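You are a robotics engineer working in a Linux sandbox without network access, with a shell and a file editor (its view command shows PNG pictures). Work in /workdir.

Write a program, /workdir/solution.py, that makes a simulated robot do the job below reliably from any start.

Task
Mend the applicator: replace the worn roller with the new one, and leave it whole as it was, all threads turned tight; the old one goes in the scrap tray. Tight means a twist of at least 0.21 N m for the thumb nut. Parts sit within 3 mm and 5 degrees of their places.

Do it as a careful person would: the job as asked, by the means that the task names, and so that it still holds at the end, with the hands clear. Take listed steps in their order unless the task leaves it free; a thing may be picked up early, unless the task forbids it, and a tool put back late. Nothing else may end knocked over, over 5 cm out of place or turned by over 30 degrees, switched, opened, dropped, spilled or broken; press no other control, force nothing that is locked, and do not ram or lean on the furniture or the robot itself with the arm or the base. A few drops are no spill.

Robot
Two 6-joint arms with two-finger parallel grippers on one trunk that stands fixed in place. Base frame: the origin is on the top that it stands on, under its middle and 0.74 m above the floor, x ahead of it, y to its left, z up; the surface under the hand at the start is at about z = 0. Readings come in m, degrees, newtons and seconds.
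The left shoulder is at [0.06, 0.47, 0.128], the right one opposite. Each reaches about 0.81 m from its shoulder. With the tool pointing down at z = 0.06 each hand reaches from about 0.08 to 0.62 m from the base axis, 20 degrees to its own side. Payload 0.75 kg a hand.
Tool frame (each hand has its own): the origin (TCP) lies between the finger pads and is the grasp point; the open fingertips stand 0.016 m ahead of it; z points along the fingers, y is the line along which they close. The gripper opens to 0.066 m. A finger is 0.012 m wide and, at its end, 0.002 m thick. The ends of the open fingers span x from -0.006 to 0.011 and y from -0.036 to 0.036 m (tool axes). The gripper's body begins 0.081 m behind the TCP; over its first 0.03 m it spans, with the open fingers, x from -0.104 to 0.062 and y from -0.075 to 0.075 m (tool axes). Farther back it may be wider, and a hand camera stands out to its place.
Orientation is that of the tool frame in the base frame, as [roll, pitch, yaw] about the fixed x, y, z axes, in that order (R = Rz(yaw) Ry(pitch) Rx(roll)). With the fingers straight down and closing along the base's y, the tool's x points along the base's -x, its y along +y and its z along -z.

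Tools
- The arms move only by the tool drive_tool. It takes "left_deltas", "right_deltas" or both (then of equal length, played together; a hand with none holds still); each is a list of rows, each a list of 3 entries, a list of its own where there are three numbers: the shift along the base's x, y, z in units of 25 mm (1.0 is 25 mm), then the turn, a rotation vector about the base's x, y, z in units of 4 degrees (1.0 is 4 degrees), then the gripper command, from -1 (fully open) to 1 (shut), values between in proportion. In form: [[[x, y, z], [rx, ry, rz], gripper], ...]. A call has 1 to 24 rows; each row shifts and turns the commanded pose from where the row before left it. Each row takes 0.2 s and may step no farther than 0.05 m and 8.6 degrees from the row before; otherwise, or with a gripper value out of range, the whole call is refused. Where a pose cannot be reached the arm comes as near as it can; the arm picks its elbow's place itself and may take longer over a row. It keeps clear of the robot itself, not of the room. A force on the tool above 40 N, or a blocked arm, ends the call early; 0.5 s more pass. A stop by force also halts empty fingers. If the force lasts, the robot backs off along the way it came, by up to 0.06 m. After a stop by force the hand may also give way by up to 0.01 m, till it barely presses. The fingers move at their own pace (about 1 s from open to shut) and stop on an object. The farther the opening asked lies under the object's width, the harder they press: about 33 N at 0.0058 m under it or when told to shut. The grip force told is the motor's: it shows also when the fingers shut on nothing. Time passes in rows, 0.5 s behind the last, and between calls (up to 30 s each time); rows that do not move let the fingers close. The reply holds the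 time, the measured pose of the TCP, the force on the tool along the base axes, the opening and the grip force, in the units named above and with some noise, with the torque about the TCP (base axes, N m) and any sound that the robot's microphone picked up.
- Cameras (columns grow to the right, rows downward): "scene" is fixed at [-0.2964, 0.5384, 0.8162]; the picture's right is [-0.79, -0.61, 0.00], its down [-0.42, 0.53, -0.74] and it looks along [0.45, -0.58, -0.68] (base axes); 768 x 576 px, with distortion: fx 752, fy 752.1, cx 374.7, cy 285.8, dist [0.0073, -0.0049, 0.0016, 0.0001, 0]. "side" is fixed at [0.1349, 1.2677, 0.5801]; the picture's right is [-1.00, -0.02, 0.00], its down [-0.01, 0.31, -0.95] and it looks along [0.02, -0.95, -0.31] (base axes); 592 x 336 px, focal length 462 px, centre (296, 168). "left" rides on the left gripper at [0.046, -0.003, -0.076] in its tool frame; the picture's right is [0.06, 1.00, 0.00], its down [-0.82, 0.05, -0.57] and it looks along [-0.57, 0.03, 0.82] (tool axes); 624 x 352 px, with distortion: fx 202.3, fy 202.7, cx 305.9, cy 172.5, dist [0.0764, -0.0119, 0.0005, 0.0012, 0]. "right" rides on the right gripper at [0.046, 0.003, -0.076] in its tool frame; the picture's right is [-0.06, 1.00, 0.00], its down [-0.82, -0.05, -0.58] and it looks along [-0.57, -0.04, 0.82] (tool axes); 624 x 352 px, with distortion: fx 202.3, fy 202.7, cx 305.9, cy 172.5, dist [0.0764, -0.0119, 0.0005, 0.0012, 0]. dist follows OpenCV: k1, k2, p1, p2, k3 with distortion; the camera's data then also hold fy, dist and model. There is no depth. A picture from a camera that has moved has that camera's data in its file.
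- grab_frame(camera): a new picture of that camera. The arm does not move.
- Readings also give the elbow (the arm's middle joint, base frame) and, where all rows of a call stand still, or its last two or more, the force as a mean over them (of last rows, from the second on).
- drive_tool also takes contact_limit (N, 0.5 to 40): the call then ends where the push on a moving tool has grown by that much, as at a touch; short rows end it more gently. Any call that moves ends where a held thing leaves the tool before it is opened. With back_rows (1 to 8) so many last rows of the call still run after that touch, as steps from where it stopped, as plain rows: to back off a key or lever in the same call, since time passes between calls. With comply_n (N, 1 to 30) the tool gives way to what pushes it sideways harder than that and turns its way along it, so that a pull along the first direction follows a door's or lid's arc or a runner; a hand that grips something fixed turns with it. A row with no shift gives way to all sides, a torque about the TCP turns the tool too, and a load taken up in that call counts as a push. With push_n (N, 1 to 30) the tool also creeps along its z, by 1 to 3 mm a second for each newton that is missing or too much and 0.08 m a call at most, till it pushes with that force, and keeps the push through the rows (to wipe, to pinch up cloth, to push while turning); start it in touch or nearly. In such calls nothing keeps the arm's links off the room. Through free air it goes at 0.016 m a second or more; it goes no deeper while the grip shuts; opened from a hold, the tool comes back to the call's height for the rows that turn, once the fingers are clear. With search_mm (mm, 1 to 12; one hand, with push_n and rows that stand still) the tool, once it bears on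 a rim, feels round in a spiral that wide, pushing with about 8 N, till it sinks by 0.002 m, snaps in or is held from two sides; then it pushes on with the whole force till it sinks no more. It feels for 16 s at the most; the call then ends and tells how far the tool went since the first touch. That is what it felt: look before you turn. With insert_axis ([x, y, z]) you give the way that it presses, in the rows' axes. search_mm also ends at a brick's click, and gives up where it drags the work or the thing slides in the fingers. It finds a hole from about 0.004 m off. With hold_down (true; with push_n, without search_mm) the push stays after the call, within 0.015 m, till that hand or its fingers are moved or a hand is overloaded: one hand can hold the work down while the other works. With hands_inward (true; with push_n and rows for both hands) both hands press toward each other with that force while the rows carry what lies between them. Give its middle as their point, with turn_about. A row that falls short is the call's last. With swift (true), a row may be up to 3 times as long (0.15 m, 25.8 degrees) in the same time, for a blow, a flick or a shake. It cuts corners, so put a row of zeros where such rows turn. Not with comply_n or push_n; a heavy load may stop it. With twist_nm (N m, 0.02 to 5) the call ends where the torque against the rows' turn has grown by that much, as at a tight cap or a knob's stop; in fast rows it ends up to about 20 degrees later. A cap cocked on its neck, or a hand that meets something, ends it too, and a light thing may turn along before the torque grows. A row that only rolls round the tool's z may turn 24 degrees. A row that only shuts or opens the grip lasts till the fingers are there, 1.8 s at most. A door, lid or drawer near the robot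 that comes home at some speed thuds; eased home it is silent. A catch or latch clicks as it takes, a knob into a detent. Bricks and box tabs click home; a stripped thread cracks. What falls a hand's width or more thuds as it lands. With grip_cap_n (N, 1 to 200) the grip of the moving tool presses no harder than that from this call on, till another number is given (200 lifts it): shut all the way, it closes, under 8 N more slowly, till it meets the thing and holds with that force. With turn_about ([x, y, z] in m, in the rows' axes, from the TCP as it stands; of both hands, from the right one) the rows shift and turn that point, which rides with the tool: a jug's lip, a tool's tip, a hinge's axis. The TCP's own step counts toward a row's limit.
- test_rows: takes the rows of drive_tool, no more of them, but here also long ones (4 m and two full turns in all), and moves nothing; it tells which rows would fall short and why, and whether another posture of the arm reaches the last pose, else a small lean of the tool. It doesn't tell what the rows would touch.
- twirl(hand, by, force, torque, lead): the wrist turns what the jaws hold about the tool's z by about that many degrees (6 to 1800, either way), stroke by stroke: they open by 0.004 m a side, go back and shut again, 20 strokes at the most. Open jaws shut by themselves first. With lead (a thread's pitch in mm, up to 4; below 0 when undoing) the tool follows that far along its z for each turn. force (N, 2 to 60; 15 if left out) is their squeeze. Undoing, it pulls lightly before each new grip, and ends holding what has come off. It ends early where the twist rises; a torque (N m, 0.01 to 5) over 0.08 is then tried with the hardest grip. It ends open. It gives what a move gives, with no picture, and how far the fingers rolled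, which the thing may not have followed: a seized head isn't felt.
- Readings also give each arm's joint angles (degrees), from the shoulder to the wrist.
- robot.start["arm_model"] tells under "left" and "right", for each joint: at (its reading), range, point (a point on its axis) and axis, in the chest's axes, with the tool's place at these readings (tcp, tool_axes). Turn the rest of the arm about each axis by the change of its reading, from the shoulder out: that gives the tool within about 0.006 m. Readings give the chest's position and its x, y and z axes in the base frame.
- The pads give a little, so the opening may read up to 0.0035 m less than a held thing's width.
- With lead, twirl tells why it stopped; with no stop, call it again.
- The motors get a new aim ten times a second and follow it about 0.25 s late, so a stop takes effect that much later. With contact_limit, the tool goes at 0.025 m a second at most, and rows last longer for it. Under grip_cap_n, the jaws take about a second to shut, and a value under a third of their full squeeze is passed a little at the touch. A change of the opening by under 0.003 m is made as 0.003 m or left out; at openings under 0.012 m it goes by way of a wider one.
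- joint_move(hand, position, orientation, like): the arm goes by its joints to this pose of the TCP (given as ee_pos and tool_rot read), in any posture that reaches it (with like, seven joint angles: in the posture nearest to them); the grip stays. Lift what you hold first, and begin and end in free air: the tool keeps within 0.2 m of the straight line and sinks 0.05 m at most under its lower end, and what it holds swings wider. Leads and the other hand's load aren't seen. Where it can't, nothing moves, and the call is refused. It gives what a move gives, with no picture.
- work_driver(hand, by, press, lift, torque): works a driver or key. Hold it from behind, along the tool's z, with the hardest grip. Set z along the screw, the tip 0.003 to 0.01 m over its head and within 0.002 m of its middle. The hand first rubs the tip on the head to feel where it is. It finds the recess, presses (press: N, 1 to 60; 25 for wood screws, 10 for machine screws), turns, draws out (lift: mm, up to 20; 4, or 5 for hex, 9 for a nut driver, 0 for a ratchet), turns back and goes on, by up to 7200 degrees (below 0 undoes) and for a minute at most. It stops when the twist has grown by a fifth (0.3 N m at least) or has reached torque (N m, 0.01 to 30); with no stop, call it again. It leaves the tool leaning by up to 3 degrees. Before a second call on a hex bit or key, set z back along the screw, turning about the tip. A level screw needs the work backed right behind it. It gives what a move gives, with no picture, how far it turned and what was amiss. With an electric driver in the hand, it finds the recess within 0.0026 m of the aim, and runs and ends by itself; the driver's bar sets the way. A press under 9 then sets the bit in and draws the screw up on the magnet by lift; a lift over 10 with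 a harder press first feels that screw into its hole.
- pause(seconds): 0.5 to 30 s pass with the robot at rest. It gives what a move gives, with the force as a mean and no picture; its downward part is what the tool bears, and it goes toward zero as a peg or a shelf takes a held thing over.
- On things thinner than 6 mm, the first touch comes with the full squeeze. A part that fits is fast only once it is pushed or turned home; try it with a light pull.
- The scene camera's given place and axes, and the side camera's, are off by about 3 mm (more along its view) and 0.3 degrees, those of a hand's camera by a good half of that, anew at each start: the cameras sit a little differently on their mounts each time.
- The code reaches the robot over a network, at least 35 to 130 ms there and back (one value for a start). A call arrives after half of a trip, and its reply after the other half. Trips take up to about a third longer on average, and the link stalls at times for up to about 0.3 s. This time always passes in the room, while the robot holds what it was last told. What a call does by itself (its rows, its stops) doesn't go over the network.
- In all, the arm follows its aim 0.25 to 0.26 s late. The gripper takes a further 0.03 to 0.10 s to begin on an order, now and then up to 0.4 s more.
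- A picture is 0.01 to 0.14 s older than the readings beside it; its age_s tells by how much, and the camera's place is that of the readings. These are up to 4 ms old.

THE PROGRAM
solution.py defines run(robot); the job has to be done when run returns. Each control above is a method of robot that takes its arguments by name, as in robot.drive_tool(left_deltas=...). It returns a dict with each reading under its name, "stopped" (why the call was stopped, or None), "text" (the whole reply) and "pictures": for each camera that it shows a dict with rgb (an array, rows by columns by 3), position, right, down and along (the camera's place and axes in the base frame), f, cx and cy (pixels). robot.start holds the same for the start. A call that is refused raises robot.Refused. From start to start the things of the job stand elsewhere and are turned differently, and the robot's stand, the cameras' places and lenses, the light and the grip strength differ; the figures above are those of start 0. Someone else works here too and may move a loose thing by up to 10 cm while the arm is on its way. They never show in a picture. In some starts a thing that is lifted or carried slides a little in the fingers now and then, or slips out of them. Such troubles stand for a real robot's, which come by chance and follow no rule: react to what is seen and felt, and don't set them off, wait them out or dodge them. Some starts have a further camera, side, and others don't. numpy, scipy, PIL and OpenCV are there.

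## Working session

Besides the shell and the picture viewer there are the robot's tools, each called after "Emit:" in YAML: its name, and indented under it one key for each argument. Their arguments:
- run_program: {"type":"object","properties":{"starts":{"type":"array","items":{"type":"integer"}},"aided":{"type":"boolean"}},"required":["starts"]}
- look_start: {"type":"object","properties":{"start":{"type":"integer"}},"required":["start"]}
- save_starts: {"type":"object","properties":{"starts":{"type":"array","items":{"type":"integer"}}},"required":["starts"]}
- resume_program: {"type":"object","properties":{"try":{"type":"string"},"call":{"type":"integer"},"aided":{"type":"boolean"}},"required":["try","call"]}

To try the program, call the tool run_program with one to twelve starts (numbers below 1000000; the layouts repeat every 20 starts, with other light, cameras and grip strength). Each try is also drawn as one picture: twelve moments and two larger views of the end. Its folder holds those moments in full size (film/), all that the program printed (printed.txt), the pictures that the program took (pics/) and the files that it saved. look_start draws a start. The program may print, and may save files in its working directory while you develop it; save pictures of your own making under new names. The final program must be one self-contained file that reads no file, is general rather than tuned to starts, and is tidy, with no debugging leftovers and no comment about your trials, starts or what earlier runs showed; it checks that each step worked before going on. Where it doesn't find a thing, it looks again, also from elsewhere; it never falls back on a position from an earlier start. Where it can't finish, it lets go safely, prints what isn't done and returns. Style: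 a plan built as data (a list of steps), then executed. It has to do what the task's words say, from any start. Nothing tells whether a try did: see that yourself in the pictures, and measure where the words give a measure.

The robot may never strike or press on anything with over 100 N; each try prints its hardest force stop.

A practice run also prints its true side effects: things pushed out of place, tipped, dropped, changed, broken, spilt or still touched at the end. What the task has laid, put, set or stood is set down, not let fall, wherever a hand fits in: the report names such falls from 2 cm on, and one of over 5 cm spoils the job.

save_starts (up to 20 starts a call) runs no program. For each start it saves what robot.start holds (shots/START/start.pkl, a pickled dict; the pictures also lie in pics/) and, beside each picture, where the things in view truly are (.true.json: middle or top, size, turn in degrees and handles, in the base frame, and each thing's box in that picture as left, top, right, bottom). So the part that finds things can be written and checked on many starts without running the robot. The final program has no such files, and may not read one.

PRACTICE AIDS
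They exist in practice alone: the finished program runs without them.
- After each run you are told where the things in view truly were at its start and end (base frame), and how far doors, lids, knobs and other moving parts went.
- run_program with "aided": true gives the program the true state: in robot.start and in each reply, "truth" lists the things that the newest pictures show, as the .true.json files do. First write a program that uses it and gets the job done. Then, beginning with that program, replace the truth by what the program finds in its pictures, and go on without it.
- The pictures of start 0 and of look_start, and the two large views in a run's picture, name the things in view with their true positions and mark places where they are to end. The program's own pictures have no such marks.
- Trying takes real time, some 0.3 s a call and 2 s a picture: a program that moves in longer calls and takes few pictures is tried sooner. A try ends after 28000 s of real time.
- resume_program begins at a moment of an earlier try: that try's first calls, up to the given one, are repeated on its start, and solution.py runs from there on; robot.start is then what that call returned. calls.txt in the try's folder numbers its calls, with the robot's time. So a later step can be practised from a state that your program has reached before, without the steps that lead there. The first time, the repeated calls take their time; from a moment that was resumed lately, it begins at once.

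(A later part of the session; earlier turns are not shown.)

```bash
cd /workdir && cat src/c_view.py src/e_bench.py
```

```text
# ---------------------------------------------------------------- pictures

class Lens:
    """Maps between points in a camera's own frame and its pixels."""

    def __init__(self, picture):
        self.focal = np.array([picture["f"], picture.get("fy", picture["f"])])
        self.middle = np.array([picture["cx"], picture["cy"]]) - 0.5
        self.bend = np.asarray(picture.get("dist", np.zeros(5)), float)
        self.size = np.array(picture["rgb"].shape[1::-1])

    def distort(self, flat):
        k1, k2, p1, p2 = self.bend[:4]
        x, y = flat[..., 0], flat[..., 1]
        r2 = np.minimum(x * x + y * y, 4.5)
        gain = 1 + k1 * r2 + k2 * r2 * r2
        return np.stack([x * gain + 2 * p1 * x * y + p2 * (r2 + 2 * x * x),
                         y * gain + 2 * p2 * x * y + p1 * (r2 + 2 * y * y)], -1)

    def project(self, points):
        flat = np.clip(points[..., :2] / np.maximum(points[..., 2:], 1e-4), -8, 8)
        return self.distort(flat) * self.focal + self.middle

    def rays(self, pixels):
        goal = (np.asarray(pixels, float) - self.middle) / self.focal
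        flat = goal.copy()
        for _ in range(8):
            flat += 0.9 * (goal - self.distort(flat))
        return unit(np.concatenate([flat, np.ones_like(flat[..., :1])], -1))


def stated_pose(picture):
    axes = np.array([picture["right"], picture["down"], picture["along"]], float).T
    return pose(picture["position"], Rotation.from_matrix(axes).as_matrix())


def sample(image, pixels):
    """The image's values at pixels of any array shape, interpolated."""
    flat = np.asarray(pixels, np.float32).reshape(-1, 2)
    padded = np.resize(flat, (len(flat) // 1024 + 1, 1024, 2))
    values = cv2.remap(image, padded, None, cv2.INTER_LINEAR, borderMode=cv2.BORDER_REPLICATE)
    return values.reshape(-1, *image.shape[2:])[:len(flat)].reshape(pixels.shape[:-1] + image.shape[2:])


def shades(colours):
    """Brightness, warmth and greenness of colours that are given relative to the table's."""
    red, green, blue = np.moveaxis(np.asarray(colours, np.float32), -1, 0)
    total = red + green + blue + 0.15
    return np.stack([np.log(total / 3.15), (red - blue) / total, (green - (red + blue) / 2) / total], -1)


def likeness(shade, tints):
    """From 0 to 1, how well shades match the numbered tints."""
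    return np.exp(-0.5 * (((shade - TINT_MEAN[tints]) / TINT_SPREAD[tints]) ** 2).sum(-1))


@dataclass
class Fit:
    """How well a picture bears out a fitted pose."""
    edges: int = 0          # outline points that were found
    share: float = 0.0      # their share of those that should show
    doubt: np.ndarray = field(default_factory=lambda: np.eye(6) * 1e6)     # covariance of the step


class View:
    """One picture, with the best known pose of its camera, which may be off by unsteady degrees."""

    def __init__(self, picture, camera, hidden=None, unsteady=0.0):
        self.lens, self.camera, self.unsteady = Lens(picture), camera, unsteady
        self.rgb = picture["rgb"].astype(np.float32)
        self.clear = np.ones(self.rgb.shape[:2], np.float32) if hidden is None else 1 - hidden.astype(np.float32)
        self.clear[[0, -1]] = self.clear[:, [0, -1]] = 0
        self.rgb /= self.table_colour()
        self.shade = shades(cv2.GaussianBlur(self.rgb, (0, 0), 0.6))

    def table_colour(self):
        """The commonest light, sandy colour where the camera looks at the table."""
        pixels = np.mgrid[2:self.lens.size[0]:5, 2:self.lens.size[1]:5].reshape(2, -1).T
        spots = self.on_level(pixels, 0.0)
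        colours = sample(cv2.blur(self.rgb, (3, 3)), pixels) + 1
        warmth = (colours[:, 0] + colours[:, 1]) / 2 / colours[:, 2]
        sandy = (warmth > 1.04) & (warmth < 1.7) & (colours[:, 0] < 1.4 * colours[:, 1])
        sandy &= (sample(self.clear, pixels) > 0.9) & (np.abs(spots[:, :2] - (0.17, 0.0)) < (0.24, 0.55)).all(1)
        colours = np.log(colours[sandy] if sandy.sum() > 30 else colours)
        colours = colours[colours.sum(1) >= np.median(colours.sum(1))]
        middle = np.median(colours, axis=0)
        for _ in range(4):
            offset = colours - middle
            weight = np.exp(-0.5 * (offset.mean(1) / 0.15) ** 2 - 0.5 * (offset.std(1) / 0.03) ** 2) + 1e-9
            middle = weight @ colours / weight.sum()
        return np.exp(middle).astype(np.float32)

    def pixels(self, points):
        return self.lens.project(carry(inverse(self.camera), points))

    def rays(self, pixels):
        return self.lens.rays(pixels) @ self.camera[:3, :3].T

    def on_level(self, pixels, height):
        rays, eye = self.rays(pixels), self.camera[:3, 3]
        return eye + rays * ((height - eye[2]) / np.minimum(rays[..., 2:], -1e-3))

    def shows(self, pixels):
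        return sample(self.clear, pixels) > 0.99

    def probe(self, points, bodies):
        """For each point the picture's shade there, the tint that the bodies would show, and whether it is in view."""
        eye, pixels = self.camera[:3, 3], self.pixels(points)
        seen = self.shows(pixels) & ((points - eye) @ self.camera[:3, 2] > 0.02)
        tints = np.zeros(len(points), int)
        tints[seen] = cast(bodies, eye, unit(points[seen] - eye))[1]
        return sample(self.shade, pixels), tints, seen

    def agreement(self, body, others):
        """The share of the body's visible pixels that have the colours they should."""
        pixels = self.pixels(carry(body.pose, np.mgrid[-1:2:2, -1:2:2, 0:2].reshape(3, -1).T * body.extent()))
        low, high = np.clip([pixels.min(0), pixels.max(0)], 1, self.lens.size - 2)
        pitch = max(1.0, np.sqrt(np.prod(high - low) / 3000))
        pixels = np.mgrid[low[0]:high[0] + 0.1:pitch, low[1]:high[1] + 0.1:pitch].reshape(2, -1).T
        _, tints, owner = cast([body] + others, self.camera[:3, 3], self.rays(pixels))
        own = (owner == 0) & self.shows(pixels)
        return (likeness(sample(self.shade, pixels), tints)[own] > 0.05).sum() / (own.sum() + 10)

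    def outline(self, bodies, others):
        """Visible outline points of the bodies, their normals in the picture and the tints on both sides."""
        eye = self.camera[:3, 3]
        points, directions = [np.zeros((0, 3))], [np.zeros((0, 3))]
        for body in bodies:
            local_eye = carry(inverse(body.pose), eye)
            spacing = np.clip(2.5 * np.linalg.norm(local_eye) / self.lens.focal[0], 0.001, 0.003)
            for solid in body.solids:
                if solid.sharp:
                    found, along = solid.outline(local_eye, spacing)
                    points.append(carry(body.pose, found))
                    directions.append(along @ body.pose[:3, :3].T)
        points, directions = np.vstack(points), np.vstack(directions)
        pixels = self.pixels(points)
        keep = self.shows(pixels) & ((points - eye) @ self.camera[:3, 2] > 0.02)
        points, directions, pixels = points[keep], directions[keep], pixels[keep]
        normals = unit(self.pixels(points + 1e-4 * directions) - pixels)[:, ::-1] * [1, -1]
        probes = pixels + np.array([-2.0, -0.2, 0.2, 2.0])[:, None, None] * normals
        depth, tints, _ = cast(bodies + others, eye, self.rays(probes.reshape(-1, 2)))
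        depth, tints = depth.reshape(4, -1), tints.reshape(4, -1)
        keep = (tints[0] == tints[1]) & (tints[2] == tints[3]) & (tints[1] != tints[2])
        keep &= depth[1:3].max(0) > np.linalg.norm(points - eye, axis=1) - 0.002
        keep &= self.shows(probes).all(0)
        return points[keep], normals[keep], tints[0, keep], tints[3, keep]

    def edges(self, pixels, normals, before, after, reach):
        """Where along each normal the one tint gives way to the other, and how surely."""
        steps = np.arange(-reach - 2, reach + 2.01, 0.5)
        line = pixels[:, None] + steps[:, None] * normals[:, None]
        across = normals[:, None, ::-1] * [0.8, -0.8]
        colours = sum(sample(self.rgb, line + k * across) for k in (-1, 0, 1)) / 3
        slope = np.linalg.norm(colours[:, 2:] - colours[:, :-2], axis=-1)
        left, slope, right = slope[:, 2:-4], slope[:, 3:-3], slope[:, 4:-2]
        shade = shades(colours)
        first, second = shade[:, :-8], shade[:, 8:]
        before, after = before[:, None], after[:, None]
        match = np.sqrt((likeness(first, before) + 0.01) * (likeness(second, after) + 0.01))
        change = ((second - first) * unit(SHADE_WEIGHT * (TINT_MEAN[after] - TINT_MEAN[before])) * SHADE_WEIGHT).sum(-1)
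        score = match ** 0.5 * np.clip(change / 0.3, 0, 1) * slope / (slope + 0.08)
        score *= (slope >= left) & (slope > right) & self.shows(line[:, 4:-4])
        best = (score * np.exp(-0.5 * (steps[4:-4] / reach) ** 2)).argmax(1)
        at = np.arange(len(best)), best
        shift = 0.25 * (right[at] - left[at]) / np.maximum(2 * slope[at] - left[at] - right[at], 1e-6)
        return pixels + (steps[4 + best] + np.clip(shift, -0.3, 0.3))[:, None] * normals, score[at]

    def coarse(self, bodies, others, pivot, spread):
        """The step about the pivot that lays the bodies best over their colours."""
        points = self.outline(bodies, others)[0]
        if len(points) < 8:
            return np.zeros(6)
        pixels = self.pixels(points)
        low, high = np.maximum(pixels.min(0) - 14, 2), np.minimum(pixels.max(0) + 14, self.lens.size - 3)
        pitch = max(1.5, np.sqrt(np.prod(high - low) / 1500))
        pixels = np.mgrid[low[0]:high[0]:pitch, low[1]:high[1]:pitch].reshape(2, -1).T
        rays, eye = self.rays(pixels), self.camera[:3, 3]
        depth, tints, owner = cast(bodies + others, eye, rays)
        own = (owner >= 0) & (owner < len(bodies))
        nearest = np.linalg.norm(pixels[:, None] - self.pixels(points[::3]), axis=-1)
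        keep = own | (nearest.min(1) < 14)
        depth = np.where(own, depth, np.linalg.norm(points[::3] - eye, axis=1)[nearest.argmin(1)])
        local = carry(inverse(pivot), eye + rays * depth[:, None])[keep]
        kinds, tints = np.unique(tints[keep], return_inverse=True)
        maps = np.stack([likeness(self.shade, kind) ** 0.5 for kind in kinds]) + 0.02
        maps = (maps / (maps.sum(0) + 0.05) - 0.3) * self.clear
        weight = np.bincount(tints)[tints] ** -0.5
        weight /= weight.sum()
        to_camera, dice = inverse(self.camera) @ pivot, np.random.default_rng(0)
        middle, scatter = np.zeros(6), np.eye(6)
        for count in (900, 300, 300, 200, 200, 200, 200):
            draws = middle + dice.normal(size=(count, 6)) @ np.linalg.cholesky(scatter).T
            draws[0] = middle
            steps = draws * spread
            moved = local @ (to_camera[:3, :3] @ turn(steps[:, 3:])).transpose(0, 2, 1)
            spots = self.lens.project(moved + carry(to_camera, steps[:, :3])[:, None])
            column, row = np.moveaxis(np.clip(np.rint(spots), 0, self.lens.size - 1).astype(int), -1, 0)
            score = maps[tints, row, column] @ weight - 0.003 * (draws ** 2).sum(1)
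            best = draws[np.argsort(-score)[:20]]
            middle, scatter = best[:8].mean(0), 1.3 * np.cov(best.T) + 0.05 * scatter
        return middle * spread

    def fit(self, bodies, others, pivot, spread, search=True, by_camera=False):
        """Move the bodies as one, about the pivot, till their outlines lie on the picture's.

        spread tells how far off they may be, along and about the pivot's axes.  With
        by_camera the bodies stay where they are, and the camera's pose is corrected instead.
        """
        spread = np.maximum(np.asarray(spread, float), 1e-7)
        camera, places = self.camera, [body.pose for body in bodies]

        def adopt(step):
            motion = pivot @ nudge(step) @ inverse(pivot)
            if by_camera:
                self.camera = inverse(motion) @ camera
            else:
                for body, place in zip(bodies, places):
                    body.pose = motion @ place
            return np.eye(4) if by_camera else motion

        step = self.coarse(bodies, others, pivot, spread) if search else np.zeros(6)
        to_camera, result = inverse(camera) @ pivot, Fit()
        for reach, slack in ((6, 2.0), (4, 1.0), (2.5, 0.6), (2, 0.4)):
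            motion = adopt(step)
            points, normals, before, after = self.outline(bodies, others)
            if len(points) < 8:
                break
            found, score = self.edges(self.pixels(points), normals, before, after, reach)
            local, weight = carry(inverse(motion @ pivot), points), np.where(score > 0.08, score, 0.0)

            def misses(trial):
                return ((self.lens.project(carry(to_camera @ nudge(trial), local)) - found) * normals).sum(1)

            for _ in range(5):
                miss = misses(step)
                slopes = np.stack([misses(step + d) - miss for d in 1e-3 * np.diag(spread)], 1) * 1e3
                trust = weight / (1 + (miss / slack) ** 2) ** 2 / EDGE_NOISE ** 2
                sureness = slopes.T @ (slopes * trust[:, None]) + np.eye(6)
                step = step - spread * np.linalg.solve(sureness, slopes.T @ (trust * miss) + step / spread)
            good = (weight > 0) & (np.abs(misses(step)) < 1.0)
            result = Fit(int(good.sum()), good.mean(), np.linalg.inv(sureness) * np.outer(spread, spread))
        adopt(step)
        return result


# ---------------------------------------------------------------- the bench and the things on it

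CELL = 0.004
GRID = np.mgrid[-0.16:0.48:CELL, -0.6:0.6:CELL, 0:1].reshape(3, 160, 300).transpose(1, 2, 0)


def cell_of(points):
    """The places of points in GRID, as pixels of an image that has a value for each cell."""
    return ((points - GRID[0, 0]) / CELL)[..., 1::-1]


def room_in(free):
    """For each cell of GRID the distance to the nearest one that isn't free."""
    return CELL * cv2.distanceTransform(np.pad(free.astype(np.uint8), 1), cv2.DIST_L2, 5)[1:-1, 1:-1]


class Part(Body):
    """A loose thing; seat is its pose in the mended applicator."""

    def __init__(self, name, kind, seat=None):
        super().__init__(kind.solids, seat)
        self.name, self.kind, self.seat = name, kind, seat
        self.state = LOST if seat is None else SEATED

    def is_on_seat(self):
        leeway = (0.0025, 0.0025, 0.006 if self.kind is NUT else 0.0025)
        return self.seat is not None and tilt_of(self.pose) < 4 and (np.abs(gap(self.pose, self.seat)[:3]) < leeway).all()

    def stands_on_table(self):
        return self.state == LOOSE and self.pose[2, 3] < 0.008 and tilt_of(self.pose) < 10


def entry_height(part):
    """How high over its seat a part meets the top of its pin or stud."""
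    return (STUD_TOP if part.kind in (NUT, PLATE) else PIN_TOP) - part.seat[2, 3]


class Bench:
    """What the pictures have shown of the bench."""

    def __init__(self, shoulders):
        self.robot_bodies = [Body(TRUNK, pose())] + [Body(ARM_BASE, pose((*place, 0))) for place in shoulders]
        self.frame, self.parts = None, {}
        self.bare = np.zeros(GRID.shape[:2], bool)
        self.elbow_room = np.zeros(GRID.shape[:2], np.float32)     # distance to where unknown things may stand

    def bodies(self, *but):
        known = [self.frame] * bool(self.frame) + [part for part in self.parts.values() if part.state != LOST]
        return [body for body in known + self.robot_bodies if body not in but]

    def landmarks(self):
        seated = [part for part in self.parts.values() if part.state == SEATED and part.kind is not NUT]
        return [self.frame] + seated

    def table_cells(self, view, points):
        """Which of the points on the table are in plain view, and which of them look like the table."""
        shade, tints, seen = view.probe(points, self.bodies())
        seen &= tints == TINT_NUMBER["table"]
        return seen, seen & (np.abs(shade - (-0.3, 0.005, 0.0)) < (0.75, 0.05, 0.03)).all(1)

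    def map_table(self, view):
        eye = view.camera[:3, 3]
        cells = ~self.bare & (np.linalg.norm(GRID - eye, axis=-1) < 2 * eye[2])
        self.bare[cells] = self.table_cells(view, GRID[cells])[1]
        strange = ~self.bare & (clearance(self.bodies(), GRID + 0.003 * UP) > 0.012)
        self.elbow_room = room_in(1 - cv2.morphologyEx(strange.astype(np.uint8), cv2.MORPH_OPEN, np.ones((7, 7))))

    def is_bare(self, view, kind, place):
        """Whether nothing unknown shows where a thing is to be set down; if it does, the map learns of it."""
        feet = carry(place, kind.footprint())
        cells = np.linalg.norm(GRID[:, :, None] - feet, axis=-1).min(-1) < kind.size[0] / 2 + 0.015
        seen, bare = self.table_cells(view, GRID[cells])
        free = bare.sum() >= 0.8 * seen.sum() - 10
        self.bare[cells] &= free | bare | ~seen
        return free

    def free_places(self, part, near):
        """Upright poses for a part on bare table with room for the fingers, the nearest to a point first."""
        free = cv2.morphologyEx(self.bare.astype(np.uint8), cv2.MORPH_CLOSE, np.ones((3, 3)))
        room = room_in(free & (clearance(self.bodies(part), GRID + 0.003 * UP) > 0)) - part.kind.size[0] / 2
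        spots, options = GRID[::3, ::3].reshape(-1, 3), []
        detour = np.linalg.norm(spots[:, :2] - near[:2], axis=1)
        detour += 4 * np.maximum(0.125 - self.elbow_room[::3, ::3].ravel(), 0)
        for swing in [0] if part.kind.round else range(-75, 91, 15):
            yaw = swing + yaw_of(part.seat)
            feet = spots[:, None] + carry(upright((0, 0, 0), yaw), part.kind.footprint())
            margin = sample(room, cell_of(feet)).min(1)
            cost = detour + 6 * np.maximum(0.04 - margin, 0) + abs(swing) / 1500
            options += [(cost[n], n, yaw) for n in np.flatnonzero(margin > 0.015)]
        return (upright(spots[n], yaw) for _, n, yaw in sorted(options)[:400])

    def floor(self, *but):
        """For each cell of GRID the height of what a small thing would come to rest on."""
        heights = np.zeros(GRID.shape[:2], np.float32)
        for body in self.bodies(*but, *self.robot_bodies):
            local = carry(inverse(body.pose), GRID)
            for solid in body.solids if getattr(body, "state", None) != HELD else []:
                heights = np.maximum(heights, (solid.aside(local) < 0) * np.float32(body.pose[2, 3] + solid.high))
        return cv2.morphologyEx(heights, cv2.MORPH_OPEN, np.ones((5, 5)))

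    # -- finding things

    def sightings(self, view, kind, level, others, count):
        """The places on a level or floor where the picture has most of the colour and outline of a kind of thing."""
        places = GRID + np.asarray(level)[..., None] * UP
        shade, tints, seen = view.probe(places.reshape(-1, 3) + kind.size[2] / 2 * UP, others)
        own, expected = likeness(shade, TINT_NUMBER[kind.tint]) ** 0.5, likeness(shade, tints) ** 0.5
        match = (own / (own + expected + 0.1) * seen * (tints != TINT_NUMBER[kind.tint])).reshape(GRID.shape[:2])
        half = np.array(kind.size[:2]) / 2
        span = np.arange(-int(np.hypot(*half) / CELL) - 4, int(np.hypot(*half) / CELL) + 5) * CELL
        offsets = np.stack(np.meshgrid(span, span, indexing="ij"), -1)
        yaws, scores = [0] if kind.round else range(-90, 90, 6), []
        for yaw in yaws:
            outside = (np.abs(offsets @ turn([0, 0, yaw])[:2, :2]) - half).max(-1)
            inside, ring = outside < 0, (outside > 0.005) & (outside < 0.016)
            kernel = inside / inside.sum() - 0.7 * ring / ring.sum()
            scores.append(cv2.filter2D(match.astype(np.float32), -1, kernel, borderType=cv2.BORDER_CONSTANT))
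        scores = np.array(scores)
        for _ in range(count):
            turned, row, column = np.unravel_index(scores.argmax(), scores.shape)
            if scores.max() < 0.12:
                return
            yield upright(places[row, column], yaws[turned])
            scores[:, np.linalg.norm(GRID - GRID[row, column], axis=-1) < 1.5 * half[0]] = 0

    def slide_to_ends(self, view, plate, others):
        """The plate's pose slid along its length till its ends lie where its colour ends; its holes repeat."""
        along = np.arange(-0.3, 0.3, 0.002)
        points = carry(plate, np.c_[np.full(len(along), 0.012), along, np.full(len(along), PLATE.size[2])])
        shade, tints, seen = view.probe(points, others)
        own, expected = likeness(shade, TINT_NUMBER[PLATE.tint]) ** 0.5, likeness(shade, tints) ** 0.5
        eye = view.camera[:3, 3]
        seen &= cast(others, eye, unit(points - eye))[0] > np.linalg.norm(points - eye, axis=1)
        votes = (own / (own + expected + 0.05) - 0.4) * seen * (tints != TINT_NUMBER[PLATE.tint])
        shifts = along[np.abs(along) < 0.13]
        scores = (np.abs(along - shifts[:, None]) < PLATE.size[1] / 2) @ votes - 20 * np.abs(shifts)
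        return plate @ pose((0, shifts[scores.argmax()], 0))

    def match(self, view, part, guess, slack=0.006, lift=0.003, tilt=0.0, swing=5.0):
        """Fit a resting part to the picture from a guess; how well it fits (0 to 1), and its pose."""
        trial, others = Body(part.solids, guess), self.bodies(part)
        middle = carry(guess, (0, 0, part.kind.size[2] / 2))
        drift, tilt = np.radians(view.unsteady) * np.linalg.norm(middle - view.camera[:3, 3]), tilt + view.unsteady
        swing = 0.0 if part.kind.round and tilt_of(guess) < 10 else swing
        spread = slack + drift, slack + drift, lift + drift, tilt, tilt, swing
        fit = view.fit([trial], others, pose(middle), spread)
        if part.kind is PLATE:
            fitted, trial.pose = trial.pose, self.slide_to_ends(view, trial.pose, others)
            if apart(fitted, trial.pose) > 0.001:
                fit = view.fit([trial], others, pose(trial.pose[:3, 3]), spread, search=False)
        return fit.share * view.agreement(trial, others) * (fit.edges >= 10), trial.pose

    def confirm(self, view, part):
        """Whether a part shows about where it is believed to be; if so, its pose is corrected."""
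        leeway = dict(slack=0.001, swing=0.5) if part.state == SEATED else dict(tilt=5.0 * (part.pose[2, 3] > 0.01))
        score, place = self.match(view, part, part.pose, **leeway)
        if score > GOOD_MATCH:
            part.pose = place
        return score > GOOD_MATCH

    def stances(self, part, place):
        """The ways in which a part may rest at a place."""
        if part.kind is TRAY:
            return [place, spun(place, 90)]
        if part.kind is PLATE:
            return [spun(place, 180 * (abs(wrap(yaw_of(place) - yaw_of(part.pose))) > 90))]
        radius, length = part.kind.size[0] / 2, part.kind.size[2]
        lying = pose((-length / 2, 0, radius), turn([0, 90, 0]))
        return [place] + [spun(place, yaw) @ lying for yaw in range(0, 180, 30)]

    def hunt(self, view, part):
        """Seek a part anywhere in the picture: on its seat, on the table or on other things."""
        levels = [0.0] if part.kind is TRAY else [0.0, PIN_TOP] if part.kind is PLATE else [self.floor(part)]
        places = [place for level in levels for place in self.sightings(view, part.kind, level, self.bodies(part), 3)]
        guesses = [part.seat] * (part.seat is not None) + [guess for place in places for guess in self.stances(part, place)]
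        best = GOOD_MATCH, None
        for guess in guesses:
            if best[0] < 0.85:
                found = self.match(view, part, guess, slack=0.01, tilt=5.0 * (guess[2, 3] > 0.03), swing=12.0)
                best = max(best, found, key=lambda result: result[0])
        if best[1] is not None:
            part.pose = best[1]
            part.state = SEATED if part.is_on_seat() else LOOSE
        return best[1] is not None

    def find_applicator(self, view):
        """Seek the whole applicator by its side plate, and list its parts."""
        best, slant = (GOOD_MATCH, None), view.unsteady
        for bar in self.sightings(view, PLATE, PLATE_SEAT, self.robot_bodies, 2):
            for half_turn in (0, 180):
                frame = Body(FRAME, spun(raised(bar, -PLATE_SEAT), half_turn))
                plate = Body(PLATE.solids, raised(frame.pose, PLATE_SEAT))
                spread = np.r_[np.array([0.008, 0.008, 0.002]) + 0.005 * slant, slant, slant, 4.0]
                fit = view.fit([frame, plate], self.robot_bodies, plate.pose, spread)
                score = fit.share * view.agreement(frame, [plate] + self.robot_bodies)
                best = max(best, (score, frame.pose), key=lambda result: result[0])
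        if best[1] is None:
            return False
        self.frame = Body(FRAME, upright(best[1][:3, 3] * (1, 1, 0), yaw_of(best[1])))
        for name, kind, y, height in (
                ("side plate", PLATE, 0.0, PLATE_SEAT), ("first nut", NUT, -STUD_Y, NUT_SEAT),
                ("second nut", NUT, STUD_Y, NUT_SEAT), ("worn roller", WORN_ROLLER, -PIN_Y, ROLLER_SEAT),
                ("sound roller", ROLLER, PIN_Y, ROLLER_SEAT)):
            self.parts[name] = Part(name, kind, self.frame.pose @ pose((0, y, height)))
        self.parts.update({name: Part(name, kind) for name, kind in (("new roller", ROLLER), ("scrap tray", TRAY))})
        self.tell_rollers_apart(view)
        return True

    def tell_rollers_apart(self, view):
        """Decide by their colours which pin bears the worn roller; the new one is to take its place."""
        worn, sound = self.parts["worn roller"], self.parts["sound roller"]
        others = self.bodies(worn, sound)

        def score(*places):
            return sum(view.agreement(Body(part.solids, place), others) for part, place in zip((worn, sound), places))

        if score(sound.pose, worn.pose) > score(worn.pose, sound.pose):
            worn.pose, sound.pose = worn.seat, sound.seat = sound.seat, worn.seat
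        self.parts["new roller"].seat = worn.seat
```

```bash
cd /workdir && cat src/f_moves.py src/g_job.py
```

```text
# ---------------------------------------------------------------- looking, fetching and setting down

SAFE_LEVEL = 0.13       # fingertips and loads travel above this height
TRUNK_BERTH = 0.18      # how far from the trunk the tool goes round it
LOOKOUTS = [(0.14, 0.22, 90), (0.14, 0.42, 90), (0.17, 0.3, 0), (0.17, 0.3, 180), (0.06, 0.22, 170), (0.2, 0.2, -60)]
# ahead of the shoulder, inward from it, and the yaw of the right hand there


class Mover:
    """Both hands at the bench: they find parts and take them from place to place."""

    def __init__(self, robot):
        self.robot = robot
        self.hands = [Hand(robot, side) for side in ("right", "left")]
        self.bench = Bench([hand.chain.shoulder for hand in self.hands])

    def holder(self, part):
        return next((hand for hand in self.hands if hand.load is part), None)

    # -- travelling

    def route(self, hand, start, end):
        """Poses from start to end that keep the last joint in its range, and the tool off the trunk."""
        joints = hand.angles_for(hand.eased(end)) - hand.angles_for(hand.eased(start))
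        spin = joints[0] - joints[5]
        spin += wrap(yaw_of(end) - yaw_of(start) - spin)
        rest = gap(end, spun(start, spin))
        shares = np.linspace(0, 1, 2 + int(max(apart(start, end) / 0.06, abs(spin) / 33)))
        way = [shifted(spun(start, share * spin), share * rest) for share in shares]
        points = gripper_points(hand.opening)
        if hand.load:
            points = np.vstack([points, carry(hand.held, 1.1 * hand.load.kind.footprint())])
        room = [self.bench.robot_bodies[0].distance(carry(tool, points)).min() for tool in way]
        if min(room) < min(0.02, room[0], room[-1]) - 0.002:
            outward = [np.maximum(TRUNK_BERTH / np.hypot(*tool[:2, 3]) - 1, 0) * tool[:3, 3] * (1, 1, 0) for tool in way]
            way = [start] + [pose(shift) @ tool for shift, tool in zip(outward, way)] + [end]
        return [hand.eased(tool) for tool in way]

    def travel(self, hand, goal):
        """Go to a pose over the top of everything, with the other hand out of the way."""
        if goal is not hand.home:
            for other in self.hands:
                if other is not hand:
                    self.go_home(other)
        step, way = gap(goal, hand.tool), []
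        if np.hypot(*step[:2]) > 0.02 or np.linalg.norm(step[3:]) > 15:
            level = SAFE_LEVEL + (hand.load.kind.hold if hand.load else FINGER_REACH)
            way = self.route(hand, *(raised(tool, max(0.0, level - tool[2, 3])) for tool in (hand.tool, goal)))
        hand.follow(way + [hand.eased(goal)])

    def go_home(self, hand):
        if apart(hand.tool, hand.home) > 0.03:
            self.travel(hand, hand.home)

    # -- looking

    def look(self, hand):
        """Take a picture, and learn from it where the hand truly is and how its load lies."""
        view = hand.view()
        if self.bench.frame:
            landmarks = self.bench.landmarks()
            hand.sight(view, landmarks, self.bench.bodies(*landmarks))
        if hand.load and not hand.see_load(view, self.bench.bodies(hand.load)):
            raise Trouble(f"the {hand.load.name} doesn't show in the fingers")
        self.bench.map_table(view)
        return view

    def overview(self):
        for hand in self.hands:
            self.go_home(hand)
        picture = self.robot.grab_frame(camera="scene")["pictures"]["scene"]
        view = View(picture, stated_pose(picture))
        self.bench.map_table(view)
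        return view

    def tour(self):
        """Pictures of the bench: from over a hand at work, from the scene camera, then from one lookout after another."""
        for hand in self.hands:
            if apart(hand.tool, hand.home) > 0.03:
                hand.follow([hand.eased(raised(hand.tool, max(0.0, 0.17 - hand.tool[2, 3])))])
                yield self.look(hand)
        yield self.overview()
        for hand in self.hands:
            inward = -np.sign(hand.chain.shoulder[1])
            for ahead, aside, yaw in LOOKOUTS:
                self.travel(hand, fingers_down((*(hand.chain.shoulder + (ahead, aside * inward)), 0.21), yaw * inward))
                yield self.look(hand)

    def locate(self, part):
        if part.state == LOST and not any(self.bench.hunt(view, part) for view in self.tour()):
            raise Trouble(f"the {part.name} is nowhere to be seen")

    def verify(self, view, part):
        """Check that a part is still where it was, and correct its pose."""
        if not self.bench.confirm(view, part):
            part.state = LOST
            self.bench.hunt(view, part)
            raise Trouble(f"the {part.name} is not where it was")

    # -- choosing grips and places

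    def tool_for(self, hand, part, place, held):
        """The roomiest pose of the tool that has the part at a place, or None if there is none."""
        spins = range(0, 360, 15) if part.kind.round else [0]
        tools = [place @ upright((0, 0, 0), spin) @ inverse(held) for spin in spins]
        tools = [tool for tool in tools if hand.chain.span(tool) < hand.chain.length]
        if not tools:
            return None
        outline = gripper_points(part.kind.opening)
        points = np.array([carry(tool, outline) for tool in tools])
        above_table = points[:, outline[:, 2] < FINGER_REACH, 2].min(1) > 0.004     # the very tips may touch it
        room = clearance(self.bench.bodies(part), points).min(1) * above_table
        over_unknown = (sample(self.bench.elbow_room, cell_of(points)) < CELL).mean(1)
        wrist = np.abs([wrap(yaw_of(tool) - hand.chain.bearing(tool)) for tool in tools])
        for n in np.argsort(0.3 * over_unknown + 5e-5 * wrist - np.minimum(room, 0.02)):
            if room[n] > 0.002 and hand.reaches(tools[n]) and hand.reaches(raised(tools[n], 0.05)):
                return tools[n]
        return None

    def direct_grip(self, part, origin, place):
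        """The hand and plain hold that take a part from its origin to the place, or None."""
        for held in part.kind.holds(0):
            for hand in self.hands:
                if all(self.tool_for(hand, part, spot, held) is not None for spot in (place, origin)):
                    return hand, held
        return None

    def stopover(self, hand, part, held, place):
        """A free place where the hand can set a part down and from where it can go on to the place, or None."""
        near = hand.home if part.kind is NUT or place is None else (part.pose + place) / 2
        for spot in self.bench.free_places(part, near[:3, 3]):
            if self.tool_for(hand, part, spot, held) is not None and (place is None or self.direct_grip(part, spot, place)):
                return spot
        return None

    def choose_grip(self, part, place):
        grip = self.direct_grip(part, part.pose, place)
        if grip:
            return grip
        for held in part.kind.holds(45):
            for hand in self.hands:
                if (self.tool_for(hand, part, part.pose, held) is not None
                        and self.stopover(hand, part, held, place) is not None):
                    return hand, held
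        raise Trouble(f"no hand can get at the {part.name}")

    # -- picking up and setting down

    def pick_up(self, part, place):
        """Take a part, if possible so that it can go straight to the place."""
        hand, held = self.choose_grip(part, place)
        grasp = inverse(part.pose) @ self.tool_for(hand, part, part.pose, held)
        hover = part.kind.size[2] - part.kind.hold + FINGER_REACH + 0.025
        hand.opening = part.kind.opening
        self.travel(hand, raised(part.pose @ grasp, hover))
        self.verify(self.look(hand), part)
        hand.follow([raised(part.pose @ grasp, hover - 0.012)])
        if not hand.creep(part.pose @ grasp, stride=0.012):
            raise Trouble(f"the fingers met something on their way to the {part.name}")
        self.verify(self.look(hand), part)
        hand.align(part.pose @ grasp, 0.0018, lever=0.06)
        if hand.miss(part.pose @ grasp)[2] < 0:
            hand.creep(part.pose @ grasp)
        hand.set_opening(SHUT)
        if not hand.grips(part):
            raise Trouble(f"the fingers missed the {part.name}")
        lift = entry_height(part) + 0.008 if part.state == SEATED else 0.008
        hand.take(part)
        if not hand.creep(raised(hand.tool, lift), stride=0.01, limit=25.0):
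            raise Trouble(f"the {part.name} is stuck")
        return hand

    def hover_over(self, hand, place, height):
        """Carry the load to a height over a place and look; the view, and the load's pose when it is there."""
        tool = self.tool_for(hand, hand.load, place, hand.held)
        if tool is None:
            raise Trouble(f"there is no room to put the {hand.load.name} down")
        place = tool @ hand.held
        self.travel(hand, raised(tool, height))
        return self.look(hand), place

    def set_down(self, hand, place):
        """Lower the load till it is felt to rest at the place below it, and let go."""
        part, tool = hand.load, place @ inverse(hand.held)
        hand.follow([raised(tool, 0.055), raised(tool, 0.025)], pace=0.02)
        if hand.creep(raised(tool, 0.005), stride=0.01):
            hand.creep(raised(tool, -0.007), stride=0.003, limit=6.0)
        if part.pose[2, 3] - place[2, 3] > 0.012:
            raise Trouble(f"the {part.name} came to rest too high")
        self.release(hand, LOOSE, pose((*part.pose[:2, 3], place[2, 3]), place[:3, :3]))

    def release(self, hand, state, place):
        part = hand.load
        hand.let_go(state)
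        part.pose = place
        hand.follow([hand.eased(raised(hand.tool, part.kind.size[2] - part.kind.hold + FINGER_REACH + 0.025))], pace=0.02)
        self.verify(self.look(hand), part)

    def park(self, hand, place=None):
        """Set the load down on the table, within reach of a hand that can take it on to the place."""
        part, tour = hand.load, self.tour()
        for _ in range(6):
            spot = self.stopover(hand, part, hand.held, place)
            if spot is None:
                next(tour)
                continue
            view, spot = self.hover_over(hand, spot, 0.075)
            if self.bench.is_bare(view, part.kind, spot):
                return self.set_down(hand, spot)
        raise Trouble(f"there is no free place for the {part.name}")

    def bring(self, part, place):
        """Get a part into a hand that can fit it at the place, by way of the table if need be."""
        for _ in range(4):
            hand = self.holder(part) or self.pick_up(part, place)
            if hand.holds_squarely() and self.tool_for(hand, part, place, hand.held) is not None:
                return hand
            self.park(hand, place)
        raise Trouble(f"the {part.name} can't be brought to its place")

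    def recover(self):
        """After trouble: let go of what is stuck or wrongly gripped, and lift the hands clear."""
        for hand in self.hands:
            if not hand.load and hand.opening == SHUT:
                hand.set_opening(min(hand.width + 0.016, FULL_OPENING))
            if hand.tool[2, 3] < 0.16 and not hand.creep(raised(hand.tool, 0.03), stride=0.012, limit=25.0) and hand.load:
                hand.let_go(SEATED if hand.load.kind is NUT else LOST)

# ---------------------------------------------------------------- the job

WRIST_END = 165.0       # the last joint turns from here to the opposite angle in one stroke
STROKE_OPENING = 0.045
SEATED_TWIST, TIGHT_TWIST = 0.12, 0.42      # N m; the latter leaves a margin for the wrist's friction
AIM_OFFSETS = [(0, 0), (0, 0), (1, 0), (-1, 0), (0, 1), (0, -1)]    # mm, for one attempt after another
TRIES = 8


class Job(Mover):
    """The steps of the repair.  Each can be begun again after trouble."""

    def survey(self):
        for hand in self.hands:
            hand.swing(hand.home)
        for view in self.tour():
            if self.bench.frame or self.bench.find_applicator(view):
                for part in self.bench.parts.values():
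                    if part.state == LOST:
                        self.bench.hunt(view, part)
                self.bench.map_table(view)
                return
        raise Trouble("the applicator is nowhere to be seen")

    def lay_aside(self, part):
        if part.state == SEATED and part.kind is NUT:
            self.unscrew(part)
        if not part.stands_on_table():
            self.park(self.holder(part) or self.pick_up(part, part.seat), part.seat)

    def inspect_rollers(self, worn):
        hand = self.fitter(worn)
        self.travel(hand, fingers_down(worn.seat[:3, 3] + 0.13 * UP, yaw_of(worn.seat) + 90))
        view = self.look(hand)
        self.bench.tell_rollers_apart(view)
        self.verify(view, worn)

    def scrap(self, part, tray):
        if part.state == LOOSE and lies_in(part, tray):
            return
        hand = self.bring(part, raised(tray.pose, TRAY_FLOOR))
        view, place = self.hover_over(hand, raised(tray.pose, TRAY_FLOOR), 0.075)
        self.verify(view, tray)
        place[:2, 3] = tray.pose[:2, 3]
        hand.settle(raised(place @ inverse(hand.held), 0.075))
        self.set_down(hand, place)
        if not lies_in(part, tray):
            raise Trouble(f"the {part.name} is not in the tray")

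    # -- fitting parts onto pins and studs

    def fitter(self, part):
        return min(self.hands, key=lambda hand: np.linalg.norm(hand.chain.shoulder - part.seat[:2, 3]))

    def line_up(self, hand, place, offset):
        """Bring the load just over its pin or stud, by eye; the tool's pose with the load at the place."""
        part = hand.load
        place = pose(np.r_[offset, 0] * 1e-3) @ place
        height, lever = entry_height(part) + 0.003, 0.0 if part.kind.round else STUD_Y
        for tried in range(5):
            goal = raised(place @ inverse(hand.held), height)
            miss = hand.miss(goal)
            if np.hypot(*miss[3:5]) > 1.5 or np.hypot(*miss[:2]) > 0.003:
                hand.creep(raised(hand.tool, max(miss[2] + 0.005, 0.0)))
                hand.follow([raised(goal, 0.015)])
            elif tried and max(np.hypot(*miss[:2]), abs(np.radians(miss[5])) * lever) < 0.0007:
                break
            if abs(hand.miss(goal)[2]) > 0.0025:
                hand.creep(goal)
            else:
                hand.align(goal, 0.0005, lever)
            self.look(hand)
        return place @ inverse(hand.held)

    def slide_on(self, part):
        """Slide a roller or the plate down its pins to its seat."""
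        if part.state != SEATED:
            hand = self.bring(part, part.seat)
            place = self.hover_over(hand, part.seat, entry_height(part) + 0.02)[1]
            for offset in AIM_OFFSETS:
                hand.creep(raised(self.line_up(hand, place, offset), -0.001), stride=0.005 if part.kind is PLATE else 0.008)
                if part.pose[2, 3] - place[2, 3] < 0.0025:
                    self.release(hand, SEATED, place)
                    break
            else:
                raise Trouble(f"the {part.name} does not go on")
        if not part.is_on_seat():
            part.state = LOOSE
            raise Trouble(f"the {part.name} is not on its seat")

    # -- the thumb nuts

    def over_nut(self, hand, nut, wrist):
        """The tool's pose on a nut that is on its stud, with the last joint at an angle."""
        return hand.wound(fingers_down((*nut.seat[:2, 3], nut.pose[2, 3] + NUT.hold), yaw_of(hand.tool)), wrist)

    def reach_nut(self, hand, nut, wrist):
        hand.opening = NUT.opening
        self.travel(hand, raised(self.over_nut(hand, nut, wrist), 0.035))
        self.look(hand)
        hand.follow([raised(self.over_nut(hand, nut, wrist), 0.022)])
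        self.verify(self.look(hand), nut)
        if not hand.creep(self.over_nut(hand, nut, wrist)):
            raise Trouble(f"the fingers met something on their way to the {nut.name}")
        self.look(hand)

    def grip_nut(self, hand, nut, wrist):
        """Wind the open hand back to an angle of the last joint, and shut it on the nut."""
        if abs(hand.angles[5] - wrist) > 10:
            hand.set_opening(STROKE_OPENING)
            hand.roll(hand.angles[5] - wrist, rise=hand.miss(self.over_nut(hand, nut, hand.angles[5]))[2])
        hand.align(self.over_nut(hand, nut, hand.angles[5]), 0.0015)
        hand.set_opening(SHUT)
        if not hand.grips(nut):
            raise Trouble(f"the fingers missed the {nut.name}")

    def turn_nut(self, hand, nut, angle, **options):
        """Turn the gripped nut, anticlockwise from above, and follow its thread."""
        before, lead = hand.angles[5], THREAD_PITCH / 360
        height = hand.miss(self.over_nut(hand, nut, before))[2]
        hand.roll(angle, rise=lead * angle + np.clip(height, -0.0015, 0.0015), **options)
        lift = np.clip(nut.pose[2, 3] + lead * (before - hand.angles[5]), NUT_SEAT, STUD_TOP) - nut.pose[2, 3]
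        nut.pose = raised(nut.pose, lift)

    def comes_off(self, hand):
        """Pull lightly at the gripped nut; if its thread holds, give way again."""
        height, force, pulled = hand.tool[2, 3], hand.force[2], 0.0
        for step in (0.006, 0.004, 0.004, 0.004):
            hand.drive([np.r_[0, 0, step, 0, 0, 0], STILL])
            pulled += step
            if hand.tool[2, 3] - height > 0.005:
                return True
            if force - hand.force[2] > 18:
                break
        hand.drive([np.r_[0, 0, -pulled, 0, 0, 0]])
        return False

    def unscrew(self, nut):
        hand = self.fitter(nut)
        self.reach_nut(hand, nut, WRIST_END)
        for _ in range(14):
            self.grip_nut(hand, nut, WRIST_END)
            self.turn_nut(hand, nut, 2 * WRIST_END)
            held = inverse(hand.tool) @ pose(np.r_[hand.tool[:2, 3], nut.pose[2, 3]], nut.pose[:3, :3])
            if STUD_TOP - nut.pose[2, 3] < 0.003 and self.comes_off(hand):
                nut.pose = hand.tool @ held
                hand.take(nut)
                return
        raise Trouble(f"the {nut.name} does not come off")

    def start_nut(self, nut):
        """Set a nut on its stud and turn it till its thread holds."""
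        hand = self.bring(nut, nut.seat)
        tool = hand.wound(self.tool_for(hand, nut, nut.seat, hand.held), -WRIST_END)
        place = tool @ hand.held
        self.travel(hand, raised(tool, entry_height(nut) + 0.02))
        self.look(hand)
        for offset in AIM_OFFSETS:
            if not hand.holds_squarely():
                break
            hand.creep(raised(self.line_up(hand, place, offset), entry_height(nut)))
            hand.drive([STILL] * 6, push_n=4)
            hand.roll(-2 * WRIST_END, push_n=4)
            if not self.comes_off(hand):
                hand.load, nut.state = None, SEATED
                nut.pose = raised(nut.seat, entry_height(nut) - THREAD_PITCH)
                return
            hand.roll(hand.angles[5] + WRIST_END, rise=0.004)
        raise Trouble(f"the thread of the {nut.name} does not take")

    def nip_up(self, hand, nut):
        """Turn a nut that meets resistance in small steps; True once it is tight."""
        start, twists = hand.tool, [0.0]
        while hand.angles[5] < WRIST_END and apart(hand.tool, start) < 0.002 and len(twists) < 26:
            hand.roll(-3.0)
            twists.append(hand.twist)
            if min(twists[-2:]) > TIGHT_TWIST - 0.04 and twists[-1] > TIGHT_TWIST:
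                return True
        return False

    def screw_on(self, nut):
        if nut.state != SEATED:
            self.start_nut(nut)
        hand = self.fitter(nut)
        if apart(hand.tool, self.over_nut(hand, nut, 0.0)) > 0.008:
            self.reach_nut(hand, nut, -WRIST_END)
        for _ in range(14):
            self.grip_nut(hand, nut, -WRIST_END)
            near_seat = nut.pose[2, 3] - NUT_SEAT < 0.003
            self.turn_nut(hand, nut, -2 * WRIST_END, pace=15.0 if near_seat else 23.9, twist_nm=SEATED_TWIST)
            if hand.stopped and self.nip_up(hand, nut):
                break
        else:
            raise Trouble(f"the {nut.name} does not get tight")
        hand.roll(4.0)
        hand.set_opening(NUT.opening)
        hand.follow([raised(hand.tool, 0.03)], pace=0.015)
        self.verify(self.look(hand), nut)
        if apart(nut.pose, nut.seat) > 0.002:
            raise Trouble(f"the {nut.name} is stiff before it reaches the plate")

    def finish(self, worn, tray):
        view = self.overview()
        for part in (tray, worn):
            if not self.bench.confirm(view, part):
                part.state = LOST
                self.locate(part)
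        self.scrap(worn, tray)
        for hand in self.hands:
            self.go_home(hand)

    # -- running the plan

    def attempt(self, step):
        parts = [self.bench.parts[name] for name in step.parts]
        for tried in range(TRIES):
            try:
                if tried:
                    self.recover()
                for part in parts:
                    self.locate(part)
                step.action(self, *parts)
                return True
            except (Trouble, self.robot.Refused) as trouble:
                print(f"Trouble in the step to {step.what}: {trouble}")
        return False

    def withdraw(self):
        """Put down what the hands hold, on a free place or else on what lies below, and take them away."""
        for hand in sorted(self.hands, key=lambda hand: hand.load is None):
            with suppress(Trouble, self.robot.Refused):
                self.recover()
                if hand.load:
                    self.park(hand)
            with suppress(Trouble, self.robot.Refused):
                if hand.load:
                    hand.creep(raised(hand.tool, -hand.load.pose[2, 3]), stride=0.005)
                    hand.let_go(LOST)
                self.go_home(hand)


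def lies_in(part, tray):
    middle = carry(inverse(tray.pose) @ part.pose, (0, 0, part.kind.size[2] / 2))
    return bool((np.abs(middle) < (0.045, 0.05, 0.04)).all())


@dataclass
class Step:
    what: str
    action: callable
    parts: tuple = ()


PLAN = [
    Step("find the applicator", Job.survey),
    Step("unscrew the first thumb nut and lay it aside", Job.lay_aside, ("first nut",)),
    Step("unscrew the second thumb nut and lay it aside", Job.lay_aside, ("second nut",)),
    Step("lift the side plate off and lay it aside", Job.lay_aside, ("side plate",)),
    Step("make sure which roller is the worn one", Job.inspect_rollers, ("worn roller",)),
    Step("put the worn roller in the scrap tray", Job.scrap, ("worn roller", "scrap tray")),
    Step("slide the new roller onto the free pin", Job.slide_on, ("new roller",)),
    Step("put the side plate back", Job.slide_on, ("side plate",)),
    Step("screw the first thumb nut on tight", Job.screw_on, ("first nut",)),
    Step("screw the second thumb nut on tight", Job.screw_on, ("second nut",)),
    Step("take the hands clear and check the result", Job.finish, ("worn roller", "scrap tray")),
]


def run(robot):
    job = Job(robot)
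    for number, step in enumerate(PLAN):
        if not job.attempt(step):
            job.withdraw()
            print("Not done: " + "; ".join(left.what for left in PLAN[number:]) + ".")
            return
    print("The applicator is mended, and the worn roller is in the scrap tray.")
```

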